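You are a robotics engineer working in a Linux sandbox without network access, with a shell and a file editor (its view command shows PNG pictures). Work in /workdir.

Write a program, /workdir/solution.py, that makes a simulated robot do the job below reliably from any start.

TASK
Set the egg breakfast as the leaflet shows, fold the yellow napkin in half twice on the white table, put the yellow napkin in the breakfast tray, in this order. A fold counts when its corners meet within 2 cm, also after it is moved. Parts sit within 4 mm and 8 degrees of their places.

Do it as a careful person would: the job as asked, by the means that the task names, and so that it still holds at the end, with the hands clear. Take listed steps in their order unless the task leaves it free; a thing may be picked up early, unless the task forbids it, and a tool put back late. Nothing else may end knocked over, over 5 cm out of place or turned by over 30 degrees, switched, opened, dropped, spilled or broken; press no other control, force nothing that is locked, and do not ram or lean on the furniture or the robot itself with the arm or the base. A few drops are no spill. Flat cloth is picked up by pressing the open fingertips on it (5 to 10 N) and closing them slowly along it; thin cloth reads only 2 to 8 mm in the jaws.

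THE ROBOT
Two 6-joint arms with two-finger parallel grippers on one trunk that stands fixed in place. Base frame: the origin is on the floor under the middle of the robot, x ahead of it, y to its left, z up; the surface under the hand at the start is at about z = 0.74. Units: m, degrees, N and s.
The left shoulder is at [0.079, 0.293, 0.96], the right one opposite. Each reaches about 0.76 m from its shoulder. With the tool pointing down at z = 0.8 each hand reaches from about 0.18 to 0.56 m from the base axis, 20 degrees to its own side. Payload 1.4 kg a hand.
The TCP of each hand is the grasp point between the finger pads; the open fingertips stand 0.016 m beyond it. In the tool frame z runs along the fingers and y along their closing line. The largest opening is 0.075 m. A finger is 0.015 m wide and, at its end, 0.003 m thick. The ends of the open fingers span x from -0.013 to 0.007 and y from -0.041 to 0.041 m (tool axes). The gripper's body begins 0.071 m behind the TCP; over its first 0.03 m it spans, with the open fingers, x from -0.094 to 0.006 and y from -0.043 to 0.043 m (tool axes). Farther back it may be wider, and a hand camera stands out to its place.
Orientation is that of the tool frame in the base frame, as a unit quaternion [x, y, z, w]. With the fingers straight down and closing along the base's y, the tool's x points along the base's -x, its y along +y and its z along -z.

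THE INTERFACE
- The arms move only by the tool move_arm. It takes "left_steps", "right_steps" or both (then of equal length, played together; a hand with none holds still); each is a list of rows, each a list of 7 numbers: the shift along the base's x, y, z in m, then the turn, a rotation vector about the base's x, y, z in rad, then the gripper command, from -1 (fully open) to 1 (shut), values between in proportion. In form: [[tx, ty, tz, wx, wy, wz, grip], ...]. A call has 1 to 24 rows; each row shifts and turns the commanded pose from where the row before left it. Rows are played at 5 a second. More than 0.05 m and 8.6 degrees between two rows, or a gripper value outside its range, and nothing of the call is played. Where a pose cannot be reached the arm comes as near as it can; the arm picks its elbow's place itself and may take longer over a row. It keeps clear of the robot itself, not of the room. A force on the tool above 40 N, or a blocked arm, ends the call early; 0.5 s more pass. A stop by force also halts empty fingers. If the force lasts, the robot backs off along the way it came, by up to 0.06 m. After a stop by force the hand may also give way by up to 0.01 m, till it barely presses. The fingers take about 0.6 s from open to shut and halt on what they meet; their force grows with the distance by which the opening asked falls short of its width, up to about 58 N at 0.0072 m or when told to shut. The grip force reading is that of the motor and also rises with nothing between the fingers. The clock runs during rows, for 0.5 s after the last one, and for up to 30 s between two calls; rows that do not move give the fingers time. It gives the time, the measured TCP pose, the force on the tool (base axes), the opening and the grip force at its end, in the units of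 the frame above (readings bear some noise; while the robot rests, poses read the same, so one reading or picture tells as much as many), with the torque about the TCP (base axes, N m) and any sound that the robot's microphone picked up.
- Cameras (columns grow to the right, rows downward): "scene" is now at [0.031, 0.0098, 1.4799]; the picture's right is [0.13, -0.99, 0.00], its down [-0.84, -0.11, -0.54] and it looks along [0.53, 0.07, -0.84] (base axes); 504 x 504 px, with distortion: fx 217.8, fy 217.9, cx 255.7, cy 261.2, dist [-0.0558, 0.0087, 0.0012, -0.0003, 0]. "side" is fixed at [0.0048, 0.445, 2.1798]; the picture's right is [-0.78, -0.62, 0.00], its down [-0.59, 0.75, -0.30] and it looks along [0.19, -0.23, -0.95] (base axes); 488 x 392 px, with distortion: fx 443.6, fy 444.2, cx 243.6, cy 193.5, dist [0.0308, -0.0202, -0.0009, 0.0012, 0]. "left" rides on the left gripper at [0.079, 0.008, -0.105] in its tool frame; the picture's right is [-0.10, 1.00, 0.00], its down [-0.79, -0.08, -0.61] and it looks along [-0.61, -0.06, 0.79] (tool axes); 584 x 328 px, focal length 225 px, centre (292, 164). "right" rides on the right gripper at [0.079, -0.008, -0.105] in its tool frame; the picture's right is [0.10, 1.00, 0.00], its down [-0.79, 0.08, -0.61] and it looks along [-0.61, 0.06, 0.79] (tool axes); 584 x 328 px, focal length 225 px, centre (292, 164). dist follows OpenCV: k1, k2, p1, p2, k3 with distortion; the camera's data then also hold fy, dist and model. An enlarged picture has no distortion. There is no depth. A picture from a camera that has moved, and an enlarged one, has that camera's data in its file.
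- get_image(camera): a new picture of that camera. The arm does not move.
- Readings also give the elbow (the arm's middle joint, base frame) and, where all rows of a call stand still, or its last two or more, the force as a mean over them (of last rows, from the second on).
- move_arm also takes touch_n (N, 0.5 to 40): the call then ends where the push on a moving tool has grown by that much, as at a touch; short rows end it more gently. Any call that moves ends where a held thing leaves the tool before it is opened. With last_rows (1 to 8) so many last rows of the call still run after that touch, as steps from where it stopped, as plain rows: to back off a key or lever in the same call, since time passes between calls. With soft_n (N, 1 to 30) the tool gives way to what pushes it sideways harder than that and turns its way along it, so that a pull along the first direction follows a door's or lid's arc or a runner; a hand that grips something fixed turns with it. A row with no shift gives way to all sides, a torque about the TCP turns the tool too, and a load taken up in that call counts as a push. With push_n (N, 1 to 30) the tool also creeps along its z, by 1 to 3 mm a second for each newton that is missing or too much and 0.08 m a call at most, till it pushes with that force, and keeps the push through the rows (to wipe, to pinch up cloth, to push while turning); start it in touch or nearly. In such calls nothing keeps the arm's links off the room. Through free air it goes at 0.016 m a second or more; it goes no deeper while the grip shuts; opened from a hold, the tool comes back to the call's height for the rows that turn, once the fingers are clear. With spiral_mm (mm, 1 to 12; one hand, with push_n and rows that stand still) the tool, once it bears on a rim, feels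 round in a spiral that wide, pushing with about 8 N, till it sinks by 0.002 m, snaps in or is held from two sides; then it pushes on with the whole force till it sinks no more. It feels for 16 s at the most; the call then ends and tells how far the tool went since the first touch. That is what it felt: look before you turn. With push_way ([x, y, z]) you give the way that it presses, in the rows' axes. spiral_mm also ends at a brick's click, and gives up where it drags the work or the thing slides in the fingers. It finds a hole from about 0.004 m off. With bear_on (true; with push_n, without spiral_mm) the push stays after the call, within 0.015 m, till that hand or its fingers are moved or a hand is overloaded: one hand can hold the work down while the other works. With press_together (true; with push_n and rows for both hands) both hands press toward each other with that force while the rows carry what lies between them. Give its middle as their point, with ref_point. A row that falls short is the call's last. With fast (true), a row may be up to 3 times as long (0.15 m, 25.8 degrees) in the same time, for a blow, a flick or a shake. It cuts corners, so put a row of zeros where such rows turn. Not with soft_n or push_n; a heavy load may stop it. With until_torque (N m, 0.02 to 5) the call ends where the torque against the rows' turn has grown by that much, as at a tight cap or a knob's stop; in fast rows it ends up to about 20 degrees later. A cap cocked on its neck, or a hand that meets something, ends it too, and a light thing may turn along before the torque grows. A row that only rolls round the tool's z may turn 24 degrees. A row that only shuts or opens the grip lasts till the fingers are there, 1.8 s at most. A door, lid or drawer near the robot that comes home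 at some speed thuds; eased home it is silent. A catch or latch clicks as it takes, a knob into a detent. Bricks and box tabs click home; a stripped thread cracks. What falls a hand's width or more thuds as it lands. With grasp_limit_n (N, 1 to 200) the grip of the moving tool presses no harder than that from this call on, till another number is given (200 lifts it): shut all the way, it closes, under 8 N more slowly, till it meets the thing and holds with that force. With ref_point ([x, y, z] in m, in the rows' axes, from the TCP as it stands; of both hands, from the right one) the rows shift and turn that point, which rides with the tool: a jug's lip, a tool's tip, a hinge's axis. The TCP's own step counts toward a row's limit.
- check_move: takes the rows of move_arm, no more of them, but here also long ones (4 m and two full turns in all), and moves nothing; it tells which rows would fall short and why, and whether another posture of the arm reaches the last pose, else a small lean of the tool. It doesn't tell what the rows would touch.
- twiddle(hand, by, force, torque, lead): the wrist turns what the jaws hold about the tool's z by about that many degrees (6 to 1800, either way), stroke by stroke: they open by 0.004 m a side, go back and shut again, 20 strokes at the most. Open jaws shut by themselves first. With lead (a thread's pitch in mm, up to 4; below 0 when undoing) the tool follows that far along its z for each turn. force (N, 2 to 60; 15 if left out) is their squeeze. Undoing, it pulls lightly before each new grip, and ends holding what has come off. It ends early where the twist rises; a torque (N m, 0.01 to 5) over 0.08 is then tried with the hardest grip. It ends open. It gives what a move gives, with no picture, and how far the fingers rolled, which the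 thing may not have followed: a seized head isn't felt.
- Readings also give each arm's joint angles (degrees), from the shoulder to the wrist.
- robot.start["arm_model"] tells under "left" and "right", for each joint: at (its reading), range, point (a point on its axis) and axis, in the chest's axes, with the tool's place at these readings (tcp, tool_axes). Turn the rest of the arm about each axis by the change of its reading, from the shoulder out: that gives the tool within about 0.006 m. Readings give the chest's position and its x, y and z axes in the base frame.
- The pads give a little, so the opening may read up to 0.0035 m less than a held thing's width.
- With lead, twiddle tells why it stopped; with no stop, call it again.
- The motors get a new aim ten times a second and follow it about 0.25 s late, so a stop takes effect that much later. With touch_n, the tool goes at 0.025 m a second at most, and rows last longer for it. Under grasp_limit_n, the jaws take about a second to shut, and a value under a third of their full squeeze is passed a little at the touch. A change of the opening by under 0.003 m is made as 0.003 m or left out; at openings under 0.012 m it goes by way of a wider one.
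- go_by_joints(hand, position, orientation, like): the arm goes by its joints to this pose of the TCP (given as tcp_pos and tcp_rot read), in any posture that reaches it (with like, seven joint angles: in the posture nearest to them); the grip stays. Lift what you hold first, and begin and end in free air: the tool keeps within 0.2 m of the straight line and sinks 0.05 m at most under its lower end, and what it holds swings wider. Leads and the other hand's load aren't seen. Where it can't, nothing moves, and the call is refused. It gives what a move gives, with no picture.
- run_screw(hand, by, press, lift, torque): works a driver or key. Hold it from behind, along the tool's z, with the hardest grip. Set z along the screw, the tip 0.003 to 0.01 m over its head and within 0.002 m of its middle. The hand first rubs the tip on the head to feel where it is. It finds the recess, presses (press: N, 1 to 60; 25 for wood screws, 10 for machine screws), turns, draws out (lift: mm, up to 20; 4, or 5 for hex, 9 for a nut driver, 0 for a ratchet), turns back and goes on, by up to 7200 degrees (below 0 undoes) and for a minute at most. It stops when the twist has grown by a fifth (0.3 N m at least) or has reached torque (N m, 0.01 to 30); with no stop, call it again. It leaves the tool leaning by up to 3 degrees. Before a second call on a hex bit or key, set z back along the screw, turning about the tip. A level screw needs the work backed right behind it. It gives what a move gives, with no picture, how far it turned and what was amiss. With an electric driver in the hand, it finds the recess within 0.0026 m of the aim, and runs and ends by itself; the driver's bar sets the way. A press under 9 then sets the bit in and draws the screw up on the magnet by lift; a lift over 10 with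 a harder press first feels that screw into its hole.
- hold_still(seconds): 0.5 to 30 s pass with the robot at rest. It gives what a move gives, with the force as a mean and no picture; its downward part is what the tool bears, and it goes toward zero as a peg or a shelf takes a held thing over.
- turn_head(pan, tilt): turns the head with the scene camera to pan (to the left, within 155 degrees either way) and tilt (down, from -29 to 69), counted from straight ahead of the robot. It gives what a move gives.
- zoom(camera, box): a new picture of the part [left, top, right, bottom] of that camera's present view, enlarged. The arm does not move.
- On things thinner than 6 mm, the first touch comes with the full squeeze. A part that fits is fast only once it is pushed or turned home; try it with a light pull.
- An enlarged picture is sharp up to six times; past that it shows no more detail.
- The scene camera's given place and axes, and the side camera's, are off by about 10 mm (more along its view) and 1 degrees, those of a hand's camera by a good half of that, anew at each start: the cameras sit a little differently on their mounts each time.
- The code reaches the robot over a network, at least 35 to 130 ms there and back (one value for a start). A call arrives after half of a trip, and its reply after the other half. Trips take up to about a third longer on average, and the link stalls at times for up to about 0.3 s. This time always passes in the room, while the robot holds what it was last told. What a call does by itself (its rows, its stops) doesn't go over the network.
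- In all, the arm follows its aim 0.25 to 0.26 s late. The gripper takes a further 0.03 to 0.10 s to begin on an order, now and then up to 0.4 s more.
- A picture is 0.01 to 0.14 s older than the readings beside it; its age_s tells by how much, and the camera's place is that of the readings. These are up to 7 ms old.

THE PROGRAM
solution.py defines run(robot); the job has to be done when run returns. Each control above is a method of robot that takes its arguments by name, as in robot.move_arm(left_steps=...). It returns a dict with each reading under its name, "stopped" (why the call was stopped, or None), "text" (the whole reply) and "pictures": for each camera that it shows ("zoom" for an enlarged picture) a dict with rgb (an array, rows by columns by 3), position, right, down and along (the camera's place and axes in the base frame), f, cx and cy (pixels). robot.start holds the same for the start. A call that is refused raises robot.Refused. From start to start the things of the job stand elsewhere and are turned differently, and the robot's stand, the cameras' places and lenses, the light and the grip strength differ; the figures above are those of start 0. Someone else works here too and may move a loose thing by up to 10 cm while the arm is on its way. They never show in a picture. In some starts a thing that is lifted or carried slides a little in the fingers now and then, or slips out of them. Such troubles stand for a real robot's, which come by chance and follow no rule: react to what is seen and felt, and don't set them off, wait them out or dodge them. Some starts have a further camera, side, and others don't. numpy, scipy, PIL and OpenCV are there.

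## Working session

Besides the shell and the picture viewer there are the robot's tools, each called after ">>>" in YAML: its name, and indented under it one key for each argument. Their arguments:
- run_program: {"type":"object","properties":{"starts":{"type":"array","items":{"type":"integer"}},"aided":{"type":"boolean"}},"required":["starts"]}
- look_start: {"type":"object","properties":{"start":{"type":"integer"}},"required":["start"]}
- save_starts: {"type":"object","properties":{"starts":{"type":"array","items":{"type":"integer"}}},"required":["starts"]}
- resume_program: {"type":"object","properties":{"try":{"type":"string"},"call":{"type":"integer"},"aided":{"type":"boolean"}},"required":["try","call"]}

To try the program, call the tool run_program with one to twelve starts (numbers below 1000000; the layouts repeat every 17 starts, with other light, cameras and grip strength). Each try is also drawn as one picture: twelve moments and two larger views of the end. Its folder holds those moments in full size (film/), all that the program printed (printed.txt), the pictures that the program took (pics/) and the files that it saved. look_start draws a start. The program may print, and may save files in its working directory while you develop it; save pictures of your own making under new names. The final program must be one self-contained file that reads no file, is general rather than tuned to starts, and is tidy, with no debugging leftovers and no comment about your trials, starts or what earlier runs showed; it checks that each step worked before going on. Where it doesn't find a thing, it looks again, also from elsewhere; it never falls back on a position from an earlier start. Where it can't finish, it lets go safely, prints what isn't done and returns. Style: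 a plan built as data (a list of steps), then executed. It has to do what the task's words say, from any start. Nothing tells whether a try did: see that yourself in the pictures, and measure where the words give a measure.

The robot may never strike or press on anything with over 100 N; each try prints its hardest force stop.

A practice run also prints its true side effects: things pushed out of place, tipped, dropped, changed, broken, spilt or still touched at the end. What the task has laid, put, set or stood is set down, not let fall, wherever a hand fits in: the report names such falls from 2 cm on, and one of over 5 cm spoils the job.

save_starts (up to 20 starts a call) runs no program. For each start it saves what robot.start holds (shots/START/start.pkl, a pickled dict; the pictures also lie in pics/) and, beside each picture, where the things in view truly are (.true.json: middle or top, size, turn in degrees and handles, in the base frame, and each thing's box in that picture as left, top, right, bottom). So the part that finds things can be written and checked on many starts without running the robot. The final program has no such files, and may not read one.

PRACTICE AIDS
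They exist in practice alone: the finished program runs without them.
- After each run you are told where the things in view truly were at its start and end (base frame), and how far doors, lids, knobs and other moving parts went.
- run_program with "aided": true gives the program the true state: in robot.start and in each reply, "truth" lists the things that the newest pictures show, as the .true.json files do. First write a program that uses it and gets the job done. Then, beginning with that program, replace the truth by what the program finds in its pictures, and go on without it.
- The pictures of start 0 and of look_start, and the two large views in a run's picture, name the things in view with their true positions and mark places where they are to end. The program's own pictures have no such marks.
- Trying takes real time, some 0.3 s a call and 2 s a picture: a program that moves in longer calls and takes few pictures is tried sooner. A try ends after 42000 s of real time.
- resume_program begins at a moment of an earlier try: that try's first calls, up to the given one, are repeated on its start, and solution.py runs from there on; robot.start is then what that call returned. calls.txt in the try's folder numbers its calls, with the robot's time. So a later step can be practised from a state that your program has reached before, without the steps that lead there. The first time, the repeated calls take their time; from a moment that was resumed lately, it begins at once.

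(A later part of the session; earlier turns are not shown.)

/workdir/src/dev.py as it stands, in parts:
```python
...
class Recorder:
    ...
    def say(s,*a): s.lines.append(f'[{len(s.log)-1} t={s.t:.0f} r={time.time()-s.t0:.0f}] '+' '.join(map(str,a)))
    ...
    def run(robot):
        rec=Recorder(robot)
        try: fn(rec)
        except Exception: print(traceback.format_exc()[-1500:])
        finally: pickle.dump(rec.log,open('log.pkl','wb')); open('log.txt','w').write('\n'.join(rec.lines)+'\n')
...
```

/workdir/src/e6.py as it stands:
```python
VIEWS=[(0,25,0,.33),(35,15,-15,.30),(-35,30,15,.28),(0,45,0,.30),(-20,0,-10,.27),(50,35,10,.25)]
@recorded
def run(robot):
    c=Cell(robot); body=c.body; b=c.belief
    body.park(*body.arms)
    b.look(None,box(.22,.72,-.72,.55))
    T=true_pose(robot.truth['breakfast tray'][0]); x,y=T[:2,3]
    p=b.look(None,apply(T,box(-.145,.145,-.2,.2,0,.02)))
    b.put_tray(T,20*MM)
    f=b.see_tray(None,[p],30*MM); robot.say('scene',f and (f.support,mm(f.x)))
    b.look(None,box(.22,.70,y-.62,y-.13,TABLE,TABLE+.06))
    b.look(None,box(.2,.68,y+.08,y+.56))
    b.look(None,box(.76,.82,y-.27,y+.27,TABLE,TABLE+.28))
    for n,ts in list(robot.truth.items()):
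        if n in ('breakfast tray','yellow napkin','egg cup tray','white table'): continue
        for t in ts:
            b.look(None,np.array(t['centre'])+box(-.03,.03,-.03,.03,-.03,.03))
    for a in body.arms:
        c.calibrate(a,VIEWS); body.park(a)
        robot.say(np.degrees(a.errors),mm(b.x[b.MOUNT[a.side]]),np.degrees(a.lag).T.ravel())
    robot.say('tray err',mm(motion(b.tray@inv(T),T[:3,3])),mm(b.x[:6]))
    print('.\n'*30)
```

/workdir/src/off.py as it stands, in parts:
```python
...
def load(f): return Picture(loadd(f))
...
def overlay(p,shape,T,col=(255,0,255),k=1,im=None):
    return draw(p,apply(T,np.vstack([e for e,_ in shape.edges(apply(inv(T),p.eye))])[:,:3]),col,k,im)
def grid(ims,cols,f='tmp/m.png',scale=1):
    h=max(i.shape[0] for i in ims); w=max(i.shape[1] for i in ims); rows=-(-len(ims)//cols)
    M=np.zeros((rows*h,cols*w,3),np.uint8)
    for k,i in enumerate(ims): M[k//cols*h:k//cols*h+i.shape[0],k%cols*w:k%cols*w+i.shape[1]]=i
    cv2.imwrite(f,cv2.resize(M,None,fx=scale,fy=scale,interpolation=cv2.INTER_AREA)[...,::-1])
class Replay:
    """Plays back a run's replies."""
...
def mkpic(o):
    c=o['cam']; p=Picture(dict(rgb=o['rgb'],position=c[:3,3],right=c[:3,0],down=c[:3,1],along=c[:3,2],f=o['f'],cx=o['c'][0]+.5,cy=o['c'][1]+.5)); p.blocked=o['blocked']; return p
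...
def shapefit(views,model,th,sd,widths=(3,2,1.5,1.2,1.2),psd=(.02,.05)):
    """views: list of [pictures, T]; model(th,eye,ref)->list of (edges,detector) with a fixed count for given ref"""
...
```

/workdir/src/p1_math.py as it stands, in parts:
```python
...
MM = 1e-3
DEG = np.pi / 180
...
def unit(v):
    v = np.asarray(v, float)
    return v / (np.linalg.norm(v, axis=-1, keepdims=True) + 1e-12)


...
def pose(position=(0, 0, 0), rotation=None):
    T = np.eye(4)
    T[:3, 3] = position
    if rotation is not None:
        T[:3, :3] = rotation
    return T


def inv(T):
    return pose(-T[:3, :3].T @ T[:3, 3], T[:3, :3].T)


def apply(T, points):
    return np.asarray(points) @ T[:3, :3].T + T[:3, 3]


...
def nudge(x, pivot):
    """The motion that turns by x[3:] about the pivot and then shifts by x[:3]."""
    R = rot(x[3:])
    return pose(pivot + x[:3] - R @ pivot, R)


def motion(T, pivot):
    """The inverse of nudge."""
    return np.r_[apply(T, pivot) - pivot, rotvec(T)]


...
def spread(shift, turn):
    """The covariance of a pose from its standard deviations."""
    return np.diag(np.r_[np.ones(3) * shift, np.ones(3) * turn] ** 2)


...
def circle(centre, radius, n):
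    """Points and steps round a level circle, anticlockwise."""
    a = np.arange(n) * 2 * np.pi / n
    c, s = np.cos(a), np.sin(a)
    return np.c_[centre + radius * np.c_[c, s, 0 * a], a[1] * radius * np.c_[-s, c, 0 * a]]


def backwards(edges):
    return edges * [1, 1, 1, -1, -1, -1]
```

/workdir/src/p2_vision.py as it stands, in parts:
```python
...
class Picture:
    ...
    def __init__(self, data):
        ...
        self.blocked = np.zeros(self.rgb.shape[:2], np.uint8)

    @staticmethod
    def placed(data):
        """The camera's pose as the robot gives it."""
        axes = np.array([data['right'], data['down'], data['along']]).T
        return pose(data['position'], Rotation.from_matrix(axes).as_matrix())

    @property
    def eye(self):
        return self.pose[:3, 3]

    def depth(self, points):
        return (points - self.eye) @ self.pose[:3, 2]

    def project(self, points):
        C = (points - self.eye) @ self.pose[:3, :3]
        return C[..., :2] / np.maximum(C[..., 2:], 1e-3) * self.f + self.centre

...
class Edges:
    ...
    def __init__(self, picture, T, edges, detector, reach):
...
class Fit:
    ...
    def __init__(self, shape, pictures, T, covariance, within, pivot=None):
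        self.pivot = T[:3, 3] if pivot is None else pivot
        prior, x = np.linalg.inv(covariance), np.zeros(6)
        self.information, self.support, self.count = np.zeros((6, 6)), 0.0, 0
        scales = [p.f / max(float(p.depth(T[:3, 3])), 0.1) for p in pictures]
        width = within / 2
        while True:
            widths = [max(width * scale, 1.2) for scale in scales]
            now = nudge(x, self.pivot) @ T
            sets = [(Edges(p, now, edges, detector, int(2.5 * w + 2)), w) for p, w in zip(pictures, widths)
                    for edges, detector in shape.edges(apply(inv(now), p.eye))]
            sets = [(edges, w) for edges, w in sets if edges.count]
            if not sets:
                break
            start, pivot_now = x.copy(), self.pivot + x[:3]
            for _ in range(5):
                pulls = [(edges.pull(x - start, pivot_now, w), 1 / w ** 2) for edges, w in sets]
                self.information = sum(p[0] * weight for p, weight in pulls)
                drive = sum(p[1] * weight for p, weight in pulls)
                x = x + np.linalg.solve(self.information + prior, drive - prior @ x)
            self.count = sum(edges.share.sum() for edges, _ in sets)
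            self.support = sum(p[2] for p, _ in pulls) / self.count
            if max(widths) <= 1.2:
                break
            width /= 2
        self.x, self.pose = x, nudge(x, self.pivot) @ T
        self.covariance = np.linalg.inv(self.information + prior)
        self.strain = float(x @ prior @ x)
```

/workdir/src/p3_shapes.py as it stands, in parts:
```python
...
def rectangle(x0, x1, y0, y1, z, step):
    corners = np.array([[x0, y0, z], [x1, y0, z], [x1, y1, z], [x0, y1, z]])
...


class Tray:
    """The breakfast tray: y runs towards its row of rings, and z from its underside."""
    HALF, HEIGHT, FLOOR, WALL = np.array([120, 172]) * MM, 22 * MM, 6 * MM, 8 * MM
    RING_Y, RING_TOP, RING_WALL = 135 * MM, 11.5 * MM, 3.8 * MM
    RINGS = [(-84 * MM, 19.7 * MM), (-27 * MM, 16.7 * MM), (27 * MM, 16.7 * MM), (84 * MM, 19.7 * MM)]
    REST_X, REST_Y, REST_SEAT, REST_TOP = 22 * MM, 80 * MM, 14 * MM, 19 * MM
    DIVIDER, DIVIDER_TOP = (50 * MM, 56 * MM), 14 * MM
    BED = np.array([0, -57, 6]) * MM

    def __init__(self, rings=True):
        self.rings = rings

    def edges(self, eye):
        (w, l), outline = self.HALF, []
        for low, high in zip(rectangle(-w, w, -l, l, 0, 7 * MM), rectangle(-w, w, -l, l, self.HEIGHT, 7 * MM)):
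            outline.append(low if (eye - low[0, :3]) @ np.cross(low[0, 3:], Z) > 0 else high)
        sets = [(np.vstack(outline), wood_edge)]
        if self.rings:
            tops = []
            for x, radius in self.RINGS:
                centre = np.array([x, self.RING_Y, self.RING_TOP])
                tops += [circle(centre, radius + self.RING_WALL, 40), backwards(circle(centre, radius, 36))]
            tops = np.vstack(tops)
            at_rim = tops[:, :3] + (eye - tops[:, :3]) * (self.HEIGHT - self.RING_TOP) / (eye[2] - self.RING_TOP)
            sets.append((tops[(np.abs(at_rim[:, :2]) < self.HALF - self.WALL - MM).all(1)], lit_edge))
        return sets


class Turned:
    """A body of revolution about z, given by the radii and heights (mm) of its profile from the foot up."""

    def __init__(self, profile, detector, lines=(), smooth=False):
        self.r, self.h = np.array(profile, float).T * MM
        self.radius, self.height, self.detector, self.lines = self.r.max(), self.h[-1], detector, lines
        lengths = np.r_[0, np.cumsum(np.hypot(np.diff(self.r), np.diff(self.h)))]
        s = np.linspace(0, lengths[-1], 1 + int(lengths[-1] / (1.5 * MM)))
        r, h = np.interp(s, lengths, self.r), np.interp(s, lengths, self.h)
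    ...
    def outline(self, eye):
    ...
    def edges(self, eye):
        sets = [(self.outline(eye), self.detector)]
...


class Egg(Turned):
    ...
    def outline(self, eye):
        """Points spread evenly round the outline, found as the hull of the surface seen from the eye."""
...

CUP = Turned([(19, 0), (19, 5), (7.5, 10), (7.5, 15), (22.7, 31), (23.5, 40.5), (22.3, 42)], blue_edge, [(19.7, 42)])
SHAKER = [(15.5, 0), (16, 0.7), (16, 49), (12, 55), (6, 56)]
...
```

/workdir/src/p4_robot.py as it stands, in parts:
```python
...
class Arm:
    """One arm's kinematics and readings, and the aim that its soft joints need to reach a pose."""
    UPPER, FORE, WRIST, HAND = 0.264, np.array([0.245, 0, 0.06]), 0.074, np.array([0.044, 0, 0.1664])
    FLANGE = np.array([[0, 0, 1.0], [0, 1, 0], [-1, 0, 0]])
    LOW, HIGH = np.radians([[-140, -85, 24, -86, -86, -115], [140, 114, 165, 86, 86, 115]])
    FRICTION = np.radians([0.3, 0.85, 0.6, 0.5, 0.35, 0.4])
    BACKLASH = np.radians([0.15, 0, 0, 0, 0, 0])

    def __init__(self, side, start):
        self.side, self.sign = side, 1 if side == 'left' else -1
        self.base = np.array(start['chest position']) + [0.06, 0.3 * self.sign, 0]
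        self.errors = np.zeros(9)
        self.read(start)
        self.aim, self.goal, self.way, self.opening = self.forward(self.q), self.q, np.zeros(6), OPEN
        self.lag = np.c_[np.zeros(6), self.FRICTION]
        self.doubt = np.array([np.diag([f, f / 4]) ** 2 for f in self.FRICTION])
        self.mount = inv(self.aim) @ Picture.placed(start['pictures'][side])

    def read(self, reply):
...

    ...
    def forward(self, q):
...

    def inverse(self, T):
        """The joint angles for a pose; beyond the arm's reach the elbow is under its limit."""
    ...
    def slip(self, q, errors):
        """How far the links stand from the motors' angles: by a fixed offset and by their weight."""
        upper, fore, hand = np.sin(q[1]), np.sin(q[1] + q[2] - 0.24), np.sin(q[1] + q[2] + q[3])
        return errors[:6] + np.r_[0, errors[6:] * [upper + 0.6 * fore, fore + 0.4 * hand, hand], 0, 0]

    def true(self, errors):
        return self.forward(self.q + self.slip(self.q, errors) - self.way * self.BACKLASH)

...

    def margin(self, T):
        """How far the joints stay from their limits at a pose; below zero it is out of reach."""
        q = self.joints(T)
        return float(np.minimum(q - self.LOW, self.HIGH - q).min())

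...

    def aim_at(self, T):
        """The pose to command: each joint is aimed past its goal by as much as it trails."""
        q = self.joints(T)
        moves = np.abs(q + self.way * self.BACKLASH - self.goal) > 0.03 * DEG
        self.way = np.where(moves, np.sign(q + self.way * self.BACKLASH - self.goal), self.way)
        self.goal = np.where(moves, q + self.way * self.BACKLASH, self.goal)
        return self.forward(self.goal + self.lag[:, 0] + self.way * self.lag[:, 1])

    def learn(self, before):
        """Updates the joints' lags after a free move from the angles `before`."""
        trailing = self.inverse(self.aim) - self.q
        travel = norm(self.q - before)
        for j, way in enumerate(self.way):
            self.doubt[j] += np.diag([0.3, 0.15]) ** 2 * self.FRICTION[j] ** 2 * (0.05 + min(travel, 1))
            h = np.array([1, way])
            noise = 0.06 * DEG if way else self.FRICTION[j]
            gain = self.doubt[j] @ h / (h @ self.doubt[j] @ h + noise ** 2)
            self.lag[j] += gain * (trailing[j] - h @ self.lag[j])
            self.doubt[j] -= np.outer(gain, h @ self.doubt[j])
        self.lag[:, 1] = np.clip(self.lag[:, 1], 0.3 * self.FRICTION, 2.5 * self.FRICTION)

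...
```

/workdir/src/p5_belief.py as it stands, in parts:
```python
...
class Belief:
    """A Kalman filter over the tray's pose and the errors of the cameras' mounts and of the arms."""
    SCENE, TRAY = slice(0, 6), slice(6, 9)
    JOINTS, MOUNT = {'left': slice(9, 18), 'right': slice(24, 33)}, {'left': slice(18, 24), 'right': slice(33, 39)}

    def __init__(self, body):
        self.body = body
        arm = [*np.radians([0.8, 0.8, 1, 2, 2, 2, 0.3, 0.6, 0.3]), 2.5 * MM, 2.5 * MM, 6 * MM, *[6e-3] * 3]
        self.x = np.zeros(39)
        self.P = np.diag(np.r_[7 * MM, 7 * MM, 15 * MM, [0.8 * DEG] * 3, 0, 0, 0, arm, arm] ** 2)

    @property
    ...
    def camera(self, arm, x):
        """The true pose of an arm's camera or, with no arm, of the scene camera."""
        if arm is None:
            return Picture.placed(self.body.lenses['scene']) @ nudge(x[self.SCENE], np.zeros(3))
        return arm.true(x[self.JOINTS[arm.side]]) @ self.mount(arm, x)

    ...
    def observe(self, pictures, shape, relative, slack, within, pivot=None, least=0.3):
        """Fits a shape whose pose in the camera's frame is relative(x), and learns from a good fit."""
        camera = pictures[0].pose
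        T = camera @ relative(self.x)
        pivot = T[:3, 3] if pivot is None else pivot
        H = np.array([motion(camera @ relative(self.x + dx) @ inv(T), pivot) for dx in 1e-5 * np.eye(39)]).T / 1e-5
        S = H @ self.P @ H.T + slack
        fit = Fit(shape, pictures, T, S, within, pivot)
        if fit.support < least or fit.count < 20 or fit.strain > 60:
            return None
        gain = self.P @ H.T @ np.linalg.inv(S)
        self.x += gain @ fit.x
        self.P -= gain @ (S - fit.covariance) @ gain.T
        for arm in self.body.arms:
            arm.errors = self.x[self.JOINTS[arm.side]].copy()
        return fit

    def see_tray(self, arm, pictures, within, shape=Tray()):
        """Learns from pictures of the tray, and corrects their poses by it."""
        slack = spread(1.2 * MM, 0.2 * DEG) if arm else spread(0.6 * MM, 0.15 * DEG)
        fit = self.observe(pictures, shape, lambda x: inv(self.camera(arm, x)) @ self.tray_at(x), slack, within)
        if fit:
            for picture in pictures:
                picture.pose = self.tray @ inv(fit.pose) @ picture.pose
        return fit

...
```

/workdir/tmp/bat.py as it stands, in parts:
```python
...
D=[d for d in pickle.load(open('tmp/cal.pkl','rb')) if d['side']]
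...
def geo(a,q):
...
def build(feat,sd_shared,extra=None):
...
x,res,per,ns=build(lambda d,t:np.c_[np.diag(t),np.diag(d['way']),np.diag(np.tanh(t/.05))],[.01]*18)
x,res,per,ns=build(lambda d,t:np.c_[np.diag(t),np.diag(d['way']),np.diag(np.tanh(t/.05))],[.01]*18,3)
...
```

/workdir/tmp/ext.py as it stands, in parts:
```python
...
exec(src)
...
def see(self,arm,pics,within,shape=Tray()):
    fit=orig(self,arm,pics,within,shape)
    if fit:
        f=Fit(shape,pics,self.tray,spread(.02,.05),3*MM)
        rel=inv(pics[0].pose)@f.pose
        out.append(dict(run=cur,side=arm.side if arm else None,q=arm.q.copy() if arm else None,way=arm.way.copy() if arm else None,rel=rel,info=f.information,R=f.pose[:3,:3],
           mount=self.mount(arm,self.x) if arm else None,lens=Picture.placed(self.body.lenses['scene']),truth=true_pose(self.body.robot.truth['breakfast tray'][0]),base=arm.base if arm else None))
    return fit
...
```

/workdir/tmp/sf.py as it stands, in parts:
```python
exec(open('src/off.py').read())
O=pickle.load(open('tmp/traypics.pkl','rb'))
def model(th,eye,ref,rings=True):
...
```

View /workdir/tmp/m.png

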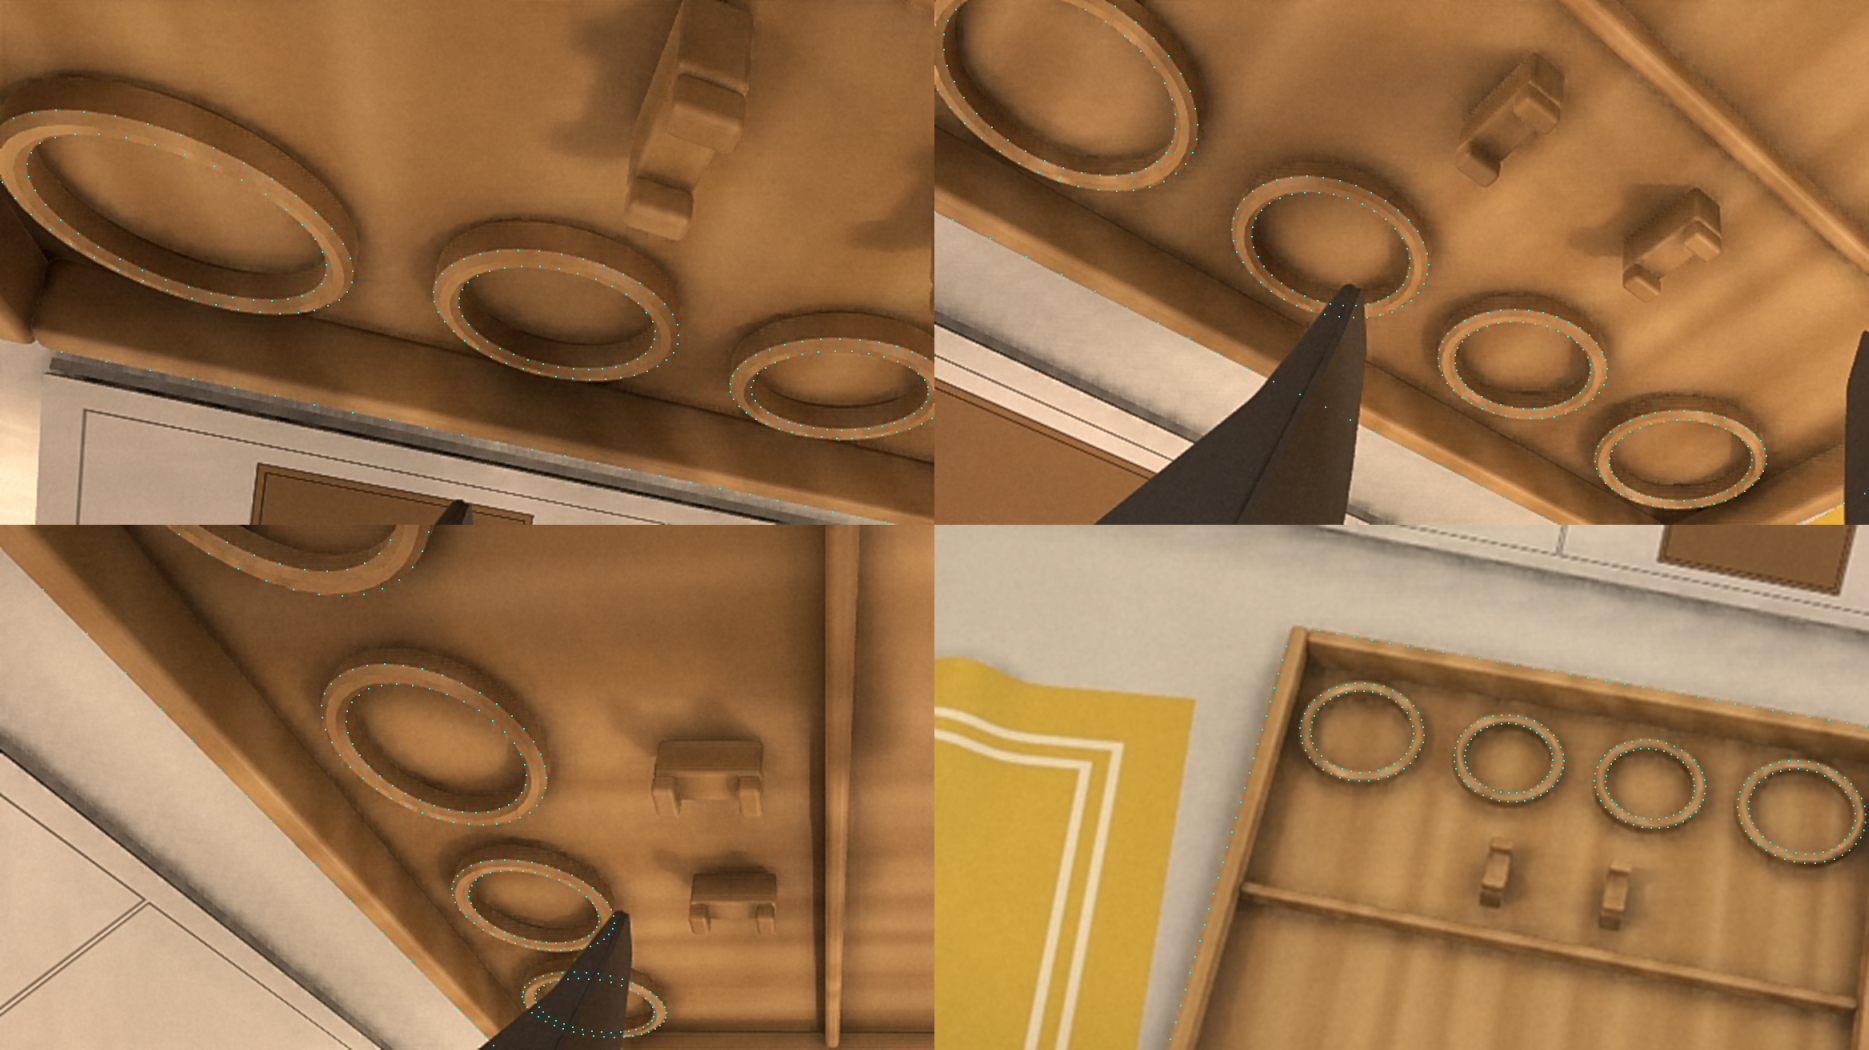

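```bash
cd /workdir; python3 - <<'E'
f='/workdir/src/p3_shapes.py'; s=open(f).read()
s=s.replace("RING_Y, RING_TOP, RING_WALL = 135 * MM, 11.5 * MM, 3.8 * MM","RING_Y, RING_TOP, RING_WALL, ROUND = 133.8 * MM, 12 * MM, 4 * MM, 2 * MM")
old=s[s.index("        (w, l), outline = self.HALF, []"):s.index("        sets = [(np.vstack(outline), wood_edge)]")]
s=s.replace(old,"""        (w, l), outline = self.HALF, []
        for side in rectangle(-w, w, -l, l, 0, 6 * MM):
            out = unit(np.cross(side[0, 3:], Z))
            beyond = (eye - side[0, :3]) @ out
            if beyond < 0:
                grazed = unit((eye[2] - self.HEIGHT) * out - beyond * Z)
                side[:, :3] += self.HEIGHT * Z + self.ROUND * (grazed - out - Z)
            outline.append(side[1:-1])
""")
open(f,'w').write(s)
E
sed -i 's/f=Fit(shape,pics,self.tray,spread(.02,.05),3\*MM)/f=Fit(Tray(False) if arm else shape,pics,self.tray,spread(.02,.05),5*MM)/' tmp/ext.py; sed -i 's/fit=orig(self,arm,pics,within,shape)/fit=orig(self,arm,pics,within,Tray(not arm))/' tmp/ext.py; python3 tmp/ext.py | tail -13; python3 tmp/bat.py | tail -42
```

```text
None [0.3 0.1 0.6 2.4 1.9 0.8]
left [0.4 0.2 0.6 6.4 3.9 3.5]
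left [ 3.2  0.5  0.8 11.1  9.2  4.8]
left [0.5 2.  0.7 5.8 4.6 3.5]
left [0.4 0.4 0.5 5.4 3.4 5.7]
left [0.5 0.2 0.5 7.8 8.1 2.2]
left [2.9 0.5 0.8 9.1 5.5 3.5]
right [0.3 0.4 0.7 5.6 5.6 4. ]
right [0.3 1.7 0.9 5.8 7.3 3.6]
right [ 3.2  0.7  0.9 11.9  4.8  3. ]
right [0.4 0.5 0.6 4.6 4.  4.6]
right [ 0.4  1.6  1.9 37.5  4.2  3.4]
right [0.7 1.5 0.3 4.3 4.3 4.5]
chi 2016 logdet 546 rms [2.7 1.5 1.9 8.2 7.4 6.2] 
 shared [0.] 
     sd [0.]
chi 1965 logdet 570 rms [2.7 1.5 1.8 7.7 7.3 6.1] 
 shared [ 0.    0.04 -0.09  0.27 -0.16  1.26] 
     sd [0.57 0.01 0.03 0.05 0.1  0.55]
chi 1743 logdet 590 rms [2.5 1.3 1.8 7.3 7.2 4.7] 
 shared [-0.18 -0.05 -0.05 -0.08 -0.09 -0.12] 
     sd [0.01 0.02 0.02 0.02 0.02 0.02]
chi 1654 logdet 613 rms [2.3 1.3 1.7 7.1 7.5 4.7] 
 shared [ 0.    0.04 -0.12  0.25  0.72  0.26 -0.2  -0.05 -0.03 -0.07 -0.06 -0.1 ] 
     sd [0.57 0.01 0.03 0.05 0.12 0.55 0.01 0.02 0.02 0.02 0.02 0.02]
chi 1585 logdet 629 rms [2.3 1.3 1.7 7.2 7.7 4.5] 
 shared [ 0.    0.04 -0.29  0.17  1.48  0.01 -0.19 -0.06 -0.04 -0.07 -0.1  -0.1   0.   -1.05  2.04  0.1  -0.21  0.16] 
     sd [0.57 0.01 0.05 0.07 0.23 0.57 0.02 0.02 0.02 0.02 0.02 0.03 0.57 0.27 0.33 0.04 0.06 0.12]
chi 1305 logdet 681 rms [2.2 1.3 1.4 7.4 7.6 4.6] 
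 shared [ 0.    0.04 -0.24  0.17  1.5   0.01 -0.19 -0.05 -0.03 -0.07 -0.1  -0.09  0.   -1.08  1.81  0.08 -0.22  0.15] 
     sd [0.57 0.03 0.06 0.08 0.23 0.57 0.02 0.02 0.02 0.02 0.02 0.03 0.57 0.27 0.35 0.04 0.06 0.12]
[[  0.6  -0.7  -0.4  -3.3   0.6  -2.9]
 [ -1.5   0.1   0.8   3.   -0.7  -1.5]
 [ -1.4   0.8  -0.4  -4.6  -7.4   4.5]
 [  0.8  -0.3  -0.2   2.9  -1.4  -3.9]
 [  0.3   0.4   0.2   1.2  -1.5   0.4]
 [ -3.5  -0.2  -0.8   8.5 -10.6   4.8]
 [ -0.4   0.1   1.3  -6.7   3.1  -0. ]
 [  0.    0.4   0.5  -7.4   2.    0.7]
 [ -2.6   1.1  -1.1  -5.6  -8.2   3.8]
 [ -2.   -0.5   1.3 -10.7   2.8   2.4]
 [  0.6  -0.8  -1.4   2.1  -4.5  -3. ]
 [ -0.8  -0.    0.9  -2.3  -3.5  -4.7]]
[[ 0.1   0.17 -0.15  0.56  1.07 -0.75]
 [-0.82  0.99 -0.28  0.8   0.92 -3.25]
 [ 0.91  0.42 -0.06  1.51 -0.26 -0.35]
 [-0.73  1.97 -0.77  1.95 -0.83 -1.8 ]
 [ 0.77  0.01  0.56 -0.61 -1.68 -1.33]
 [ 0.46 -0.59  0.31 -1.15 -2.07  2.31]
 [-0.2  -1.11  1.41 -2.1   0.02  0.47]
 [-1.26 -0.11  0.5  -0.23  2.38 -0.11]
 [ 0.15  0.37  0.01 -0.32  0.54 -4.19]
 [ 0.42 -1.94  0.74 -1.57  0.04  1.95]
 [-0.06 -0.61  1.21 -1.44  0.34 -1.2 ]
 [ 0.51 -2.87  2.02 -2.87  0.74 -3.65]]
```

```bash
cd /workdir; cat > tmp/bat2.py <<'E'
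exec(open('tmp/bat.py').read().split("rows=[]")[0])
def mm(v): return np.round(np.asarray(v)*1000,1)
runs=sorted({d['run'] for d in D})
def rotcol(axis,pt,piv): return np.r_[np.cross(axis,piv-pt),axis]
for d in D:
    a=A[d['side']]; q=d['q']; ax,pts,tau,T=geo(a,q); piv=d['truth'][:3,3]; cam=T@d['mount']; seen=cam@d['rel']
    d['r']=motion(d['truth']@inv(seen),piv)
    J=np.array([rotcol(ax[j],pts[j],piv) for j in range(6)]).T; R=cam[:3,:3]; z3=np.zeros((3,3))
    F={}
    F['joint']=J*DEG*[1,1,1,2,2,2]
    F['way']=J*d['way']*.15*DEG
    F['tau']=J*tau*DEG*[0,.1,.1,.5,1,1]
    F['tanh']=(J*np.tanh(tau/.05)*.15*DEG)[:,3:]
    F['scale']=J*(q-np.radians([0,30,80,60,0,0]))*.01
    F['sin']=np.c_[J*np.sin(q),J*np.cos(q)]*.5*DEG
    F['mrot']=np.array([rotcol(R[:,k],T[:3,3],piv) for k in range(3)]).T*5e-3
    F['mshift']=np.r_[R,z3]*[1e-3,1e-3,1e-3]
    F['tool']=np.r_[T[:3,:3],z3]*3e-3
    F['toolrot']=np.array([rotcol(T[:3,k],T[:3,3],piv) for k in range(3)]).T*DEG
    F['base']=np.r_[np.eye(3),z3]*3e-3
    F['basetilt']=np.array([rotcol(e,a.base,piv) for e in (X,Y)]).T*.3*DEG
    F['links']=np.array([np.r_[unit(pts[k+1]-pts[k]),0,0,0] for k in (1,2,3)]).T*2e-3
    F['twist']=np.array([rotcol(unit(np.cross(ax[k],ax[k+1]) if k in(0,3,4) else pts[k+1]-pts[k]),pts[k+1],piv) for k in range(5)]).T*.3*DEG
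    F['tray']=-np.eye(6)[:,[0,1,5]]*[.4e-3,.4e-3,.3*DEG]
    F['trayz']=-np.eye(6)[:,[2]]*1e-3
    d['F']=F
def fit(shared,per,show=True,slack=(.5e-3,1.5e-3)):
    w=lambda k:D[0]['F'][k].shape[1]
    ns=sum(map(w,shared)); na=sum(map(w,per)); n=ns+len(runs)*(3+2*na); Hs=[];Ws=[]
    for d in D:
        H=np.zeros((6,n)); o=ns+runs.index(d['run'])*(3+2*na)
        if shared: H[:,:ns]=np.hstack([d['F'][k] for k in shared])
        H[:,o:o+3]=d['F']['tray']; o+=3+na*(d['side']=='right'); H[:,o:o+na]=np.hstack([d['F'][k] for k in per])
        Hs.append(H); Ws.append(np.linalg.inv(np.linalg.inv(d['info'])+spread(*slack)))
    N=np.eye(n)+sum(H.T@W@H for H,W in zip(Hs,Ws)); x=np.linalg.solve(N,sum(H.T@W@d['r'] for H,W,d in zip(Hs,Ws,D)))
    res=np.array([d['r']-H@x for H,d in zip(Hs,D)]); chi=sum(e@W@e for e,W in zip(res,Ws))+x@x; ld=np.linalg.slogdet(N)[1]
    if show: print(shared,per,'tot',round(chi+ld),'chi',round(chi),'rms',mm(res.std(0)),x[:ns] if show==2 else '')
    return chi+ld
shared,per=['way'],['joint','mrot','mshift']
for it in range(5):
    c=[(fit(shared+[k],per,0),'s',k) for k in D[0]['F'] if k not in shared and k!='tray']+[(fit(shared,per+[k],0),'p',k) for k in D[0]['F'] if k not in per and k!='tray']
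    c.sort(); print([(round(a),b,k) for a,b,k in c[:5]]); (shared if c[0][1]=='s' else per).append(c[0][2]); fit(shared,per,2)
E
time python3 tmp/bat2.py
```

```text
[(1767, 'p', 'base'), (1874, 'p', 'sin'), (1898, 'p', 'scale'), (1957, 'p', 'tau'), (1975, 'p', 'links')]
['way'] ['joint', 'mrot', 'mshift', 'base'] tot 1767 chi 1132 rms [2.2 1.1 1.4 7.7 6.9 4.4] [-1.22 -0.61 -0.19 -0.52 -0.39 -0.74]
[(1683, 'p', 'basetilt'), (1691, 'p', 'way'), (1696, 's', 'basetilt'), (1726, 'p', 'sin'), (1731, 'p', 'twist')]
['way'] ['joint', 'mrot', 'mshift', 'base', 'basetilt'] tot 1683 chi 1031 rms [2.1 1.1 1.3 7.2 6.6 3.9] [-1.22 -0.67 -0.13 -0.45 -0.42 -0.73]
[(1630, 'p', 'way'), (1650, 'p', 'tanh'), (1658, 'p', 'sin'), (1663, 'p', 'twist'), (1665, 's', 'sin')]
['way'] ['joint', 'mrot', 'mshift', 'base', 'basetilt', 'way'] tot 1630 chi 842 rms [2.  1.  1.2 7.7 6.5 4. ] [-1.16 -0.14  0.31 -0.37 -0.48 -0.68]
[(1603, 'p', 'sin'), (1609, 'p', 'tanh'), (1613, 'p', 'scale'), (1613, 'p', 'links'), (1614, 's', 'base')]
['way'] ['joint', 'mrot', 'mshift', 'base', 'basetilt', 'way', 'sin'] tot 1603 chi 683 rms [1.8 0.9 1.1 7.7 6.5 3.5] [-1.28  0.08  0.57 -0.15 -0.57 -0.68]
[(1580, 's', 'basetilt'), (1585, 's', 'base'), (1594, 's', 'links'), (1595, 'p', 'links'), (1600, 's', 'tanh')]
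['way', 'basetilt'] ['joint', 'mrot', 'mshift', 'base', 'basetilt', 'way', 'sin'] tot 1580 chi 657 rms [1.8 0.9 1.1 7.5 6.4 3.5] [-1.27  0.02  0.62 -0.09 -0.63 -0.77 -1.33 -2.05]
real	0m3.303s
user	0m5.908s
sys	0m0.191s
```

```bash
cd /workdir; cat > tmp/bat3.py <<'E'
s=open('tmp/bat2.py').read().split("shared,per=['way']")[0].replace("return chi+ld","return res,Ws,x,ns,na")
exec(s)
res,Ws,x,ns,na=fit(['way'],['joint','mrot','mshift','base','basetilt'],2)
c=np.array([e@W@e for e,W in zip(res,Ws)]); print(c.reshape(6,12).round(0))
for i in np.argsort(-c)[:6]: print(i//12,i%12,mm(res[i]))
P=x[ns:].reshape(6,-1)[:,3:].reshape(12,-1); print(P[:,6:])
O=[o for o in pickle.load(open('tmp/traypics.pkl','rb')) if o['side']]
ims=[]
for i in np.argsort(-c)[:4]:
    p=mkpic(O[i]); ims.append(overlay(p,Tray(False),p.pose@D[i]['rel'],(0,255,255),2)[:500])
grid(ims,2,scale=.8)
E
python3 tmp/bat3.py
```

```text
['way'] ['joint', 'mrot', 'mshift', 'base', 'basetilt'] tot 1683 chi 1031 rms [2.1 1.1 1.3 7.2 6.6 3.9] [-1.22 -0.67 -0.13 -0.45 -0.42 -0.73]
[[13. 23. 17.  7. 10.  8.  5. 34. 15. 11.  8.  3.]
 [ 8.  6. 15.  9.  3. 14. 12.  4. 14.  6.  4. 12.]
 [30.  6. 31. 15. 11. 25. 24.  7. 11.  7. 13.  4.]
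 [22. 12.  5.  6. 12.  7. 24.  9. 14.  5. 13.  9.]
 [ 6.  6. 11.  9.  6. 12.  8.  5. 10.  7.  4.  3.]
 [ 8.  4. 22. 25.  1. 15. 26.  7.  6. 14. 10.  4.]]
0 7 [-2.9 -1.3  1.5  0.7 -1.9 -0.6]
2 2 [ -3.6   0.5  -0.8  -1.6 -14.   12.5]
2 0 [ 1.8 -2.5 -1.9 -7.4 -0.8  1. ]
5 6 [ 0.5  1.1  2.8 -2.7  2.4 -1.5]
5 3 [ 2.  -0.2 -2.  -3.1 -7.5 -6.1]
2 5 [-2.4  1.5  1.  -0.8  3.4  0.3]
[[ 0.21  0.07  0.24 -0.97 -0.12  0.19 -0.41  0.72  0.17  1.06 -0.48]
 [ 0.35  1.12 -0.15  2.57  1.98 -0.23  0.84 -0.51 -1.11 -2.14 -1.25]
 [ 0.31 -0.58 -0.02 -1.69  0.94  0.24  1.46  1.27  0.76  0.54 -1.17]
 [-1.26  0.38  0.07  0.47  0.52  0.08  2.47 -0.04  0.25 -2.14 -2.66]
 [ 0.05  0.08 -0.5   1.54  1.14 -0.91 -0.82  2.2   0.86  0.98  0.14]
 [ 0.32  0.53  0.54  0.24  1.65  0.15 -2.3   0.35  0.33 -0.82 -0.44]
 [ 0.75  0.04  0.04  0.17  1.21 -0.84 -1.99  1.16 -0.69  0.16 -0.38]
 [-1.06  0.55  0.41  0.08  1.15 -0.71 -1.27 -1.32 -0.35 -1.69 -0.74]
 [ 0.49  0.45 -0.07  0.16 -0.99 -2.08 -1.07  0.56 -1.03 -0.52  1.08]
 [-1.33 -0.62 -0.12 -0.61 -0.88 -0.49 -3.57 -0.41  1.   -0.98 -1.16]
 [ 0.06  0.56  0.71 -1.33  0.42 -1.6  -2.3   0.83 -0.64  1.05 -0.56]
 [-1.68  0.21  0.13 -1.13  0.06 -1.43 -5.24 -0.76  1.45 -1.88 -0.15]]
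```

View /workdir/tmp/m.png

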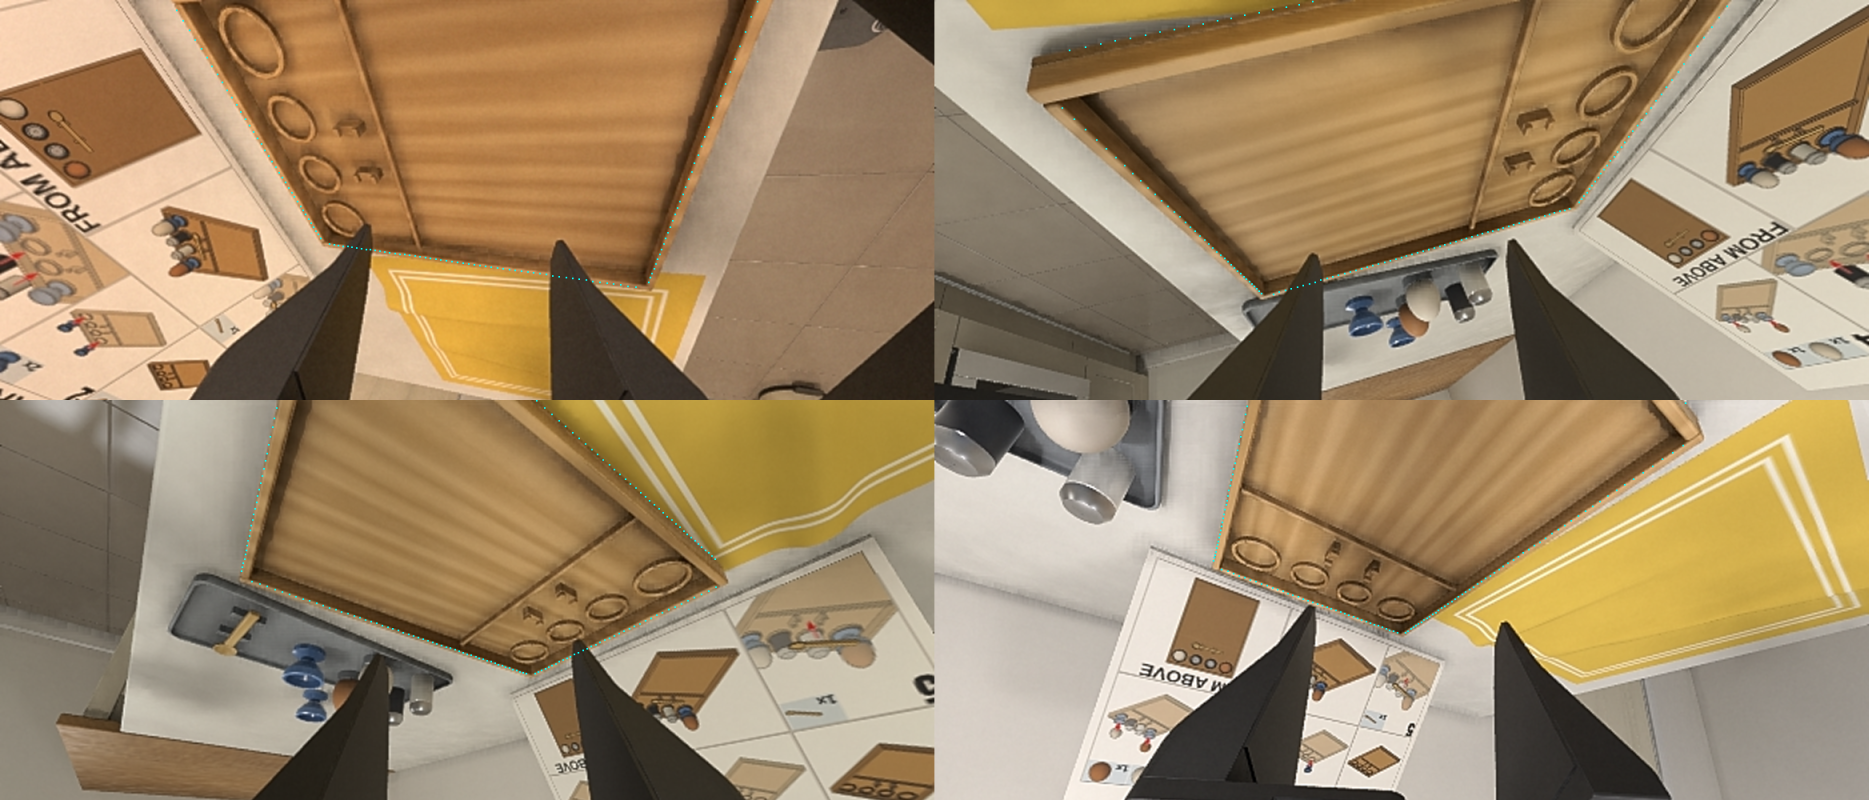

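```bash
cd /workdir; python3 - <<'E'
f='/workdir/src/p4_robot.py'; s=open(f).read()
s=s.replace("BACKLASH = np.radians([0.15, 0, 0, 0, 0, 0])","BACKLASH = np.radians([0.18, 0, 0, 0.05, 0.07, 0.1])")
s=s.replace("self.errors = np.zeros(9)","self.errors = np.zeros(15)")
s=s.replace("np.r_[0, errors[6:] * [","np.r_[0, errors[6:9] * [")
old=s[s.index("    def true(self, errors):"):s.index("    def margin(self, T):")]
s=s.replace(old,'''    def true(self, q, errors):
        """Where the tool truly is at these motor angles, given the errors of the joints and the base."""
        return nudge(errors[9:], self.base) @ self.forward(q + self.slip(q, errors) - self.way * self.BACKLASH)

    @property
    def pose(self):
        return self.true(self.q, self.errors)

    @property
    def target(self):
        """The true pose that the tool was last sent to."""
        return self.true(self.goal, self.errors)

    def joints(self, T):
        """The motor angles that bring the tool truly to a pose."""
        q = self.inverse(inv(nudge(self.errors[9:], self.base)) @ T)
        return q - self.slip(q - self.errors[:6], self.errors) + self.way * self.BACKLASH

''')
old=s[s.index("    @property\n    def target(self):\n        \"\"\"The true pose that the arm was"):s.index("    def learn(self")]
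s=s.replace(old,'''    def aim_at(self, T):
        """The pose to command: each joint is aimed past its goal by as much as it trails."""
        step = self.joints(T) - self.goal
        self.way = np.where(np.abs(step) > 0.04 * DEG, np.sign(step), self.way)
        self.goal = np.where(np.abs(step) > 0.04 * DEG, self.joints(T), self.goal)
        return self.forward(self.goal + self.lag[:, 0] + self.way * self.lag[:, 1])

''')
open(f,'w').write(s)
f='/workdir/src/p5_belief.py'; s=open(f).read()
s=s.replace("{'left': slice(9, 18), 'right': slice(24, 33)}, {'left': slice(18, 24), 'right': slice(33, 39)}","{'left': slice(9, 24), 'right': slice(30, 45)}, {'left': slice(24, 30), 'right': slice(45, 51)}")
s=s.replace("""        arm = [*np.radians([0.8, 0.8, 1, 2, 2, 2, 0.3, 0.6, 0.3]), 2.5 * MM, 2.5 * MM, 6 * MM, *[6e-3] * 3]
        self.x = np.zeros(39)
        self.P = np.diag(np.r_[7 * MM, 7 * MM, 15 * MM, [0.8 * DEG] * 3, 0, 0, 0, arm, arm] ** 2)
""","""        joints, sag = np.radians([0.8, 1, 1, 2, 2, 2]), np.radians([0.4, 0.6, 0.3])
        base, mount = np.r_[[4 * MM] * 3, [0.3 * DEG] * 3], np.r_[3 * MM, 3 * MM, 6 * MM, [0.35 * DEG] * 3]
        scene = np.r_[7 * MM, 7 * MM, 15 * MM, [0.8 * DEG] * 3]
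        self.P = np.diag(np.r_[scene, np.zeros(3), np.tile(np.r_[joints, sag, base, mount], 2)] ** 2)
        self.x = np.zeros(len(self.P))
""")
s=s.replace("arm.true(x[self.JOINTS[arm.side]])","arm.true(arm.q, x[self.JOINTS[arm.side]])")
s=s.replace("""        H = np.array([motion(camera @ relative(self.x + dx) @ inv(T), pivot) for dx in 1e-5 * np.eye(39)]).T / 1e-5
""","""        steps = 1e-5 * np.eye(len(self.x))
        H = np.array([motion(camera @ relative(self.x + step) @ inv(T), pivot) for step in steps]).T / 1e-5
""")
s=s.replace("def see_tray(self, arm, pictures, within, shape=Tray()):","def see_tray(self, arm, pictures, within):").replace("self.observe(pictures, shape, lambda x: inv(self.camera","self.observe(pictures, TRAY, lambda x: inv(self.camera")
s=s.replace("spread(1.2 * MM, 0.2 * DEG) if arm","spread(1.2 * MM, 0.25 * DEG) if arm")
open(f,'w').write(s)
f='/workdir/src/p3_shapes.py'; s=open(f).read()
s=s.replace("""    def __init__(self, rings=True):
        self.rings = rings

""","")
s=s.replace("def edges(self, eye):","def edges(self, eye, f):")
old=s[s.index("        sets = [(np.vstack(outline), wood_edge)]"):s.index("class Turned")]
s=s.replace(old,"""        tops = []
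        for x, radius in self.RINGS:
            centre = np.array([x, self.RING_Y, self.RING_TOP])
            tops += [circle(centre, radius + self.RING_WALL, 40), backwards(circle(centre, radius, 36))]
        tops = np.vstack(tops)
        rays = eye - tops[:, :3]
        at_rim = tops[:, :3] + rays * (self.HEIGHT - self.RING_TOP) / rays[:, 2:]
        in_sight = (np.abs(at_rim[:, :2]) < self.HALF - self.WALL - MM).all(1)
        resolved = f * self.RING_WALL * rays[:, 2] / (rays ** 2).sum(1) > 2.2
        return [(np.vstack(outline), wood_edge), (tops[in_sight & resolved], lit_edge)]


""")
s=s.replace("CUP = Turned(","TRAY = Tray()\nCUP = Turned(")
open(f,'w').write(s)
f='/workdir/src/p2_vision.py'; s=open(f).read()
s=s.replace("shape.edges(apply(inv(now), p.eye))","shape.edges(apply(inv(now), p.eye), p.f)")
open(f,'w').write(s)
f='/workdir/src/off.py'; s=open(f).read()
s=s.replace("shape.edges(apply(inv(T),p.eye))","shape.edges(apply(inv(T),p.eye),p.f)")
open(f,'w').write(s)
E
python3 mont.py tmp/m.png 3 1 runs/008_start{0,1,2,3,4,5}/pics/007_zoom.png
```

```text
(no output)
```

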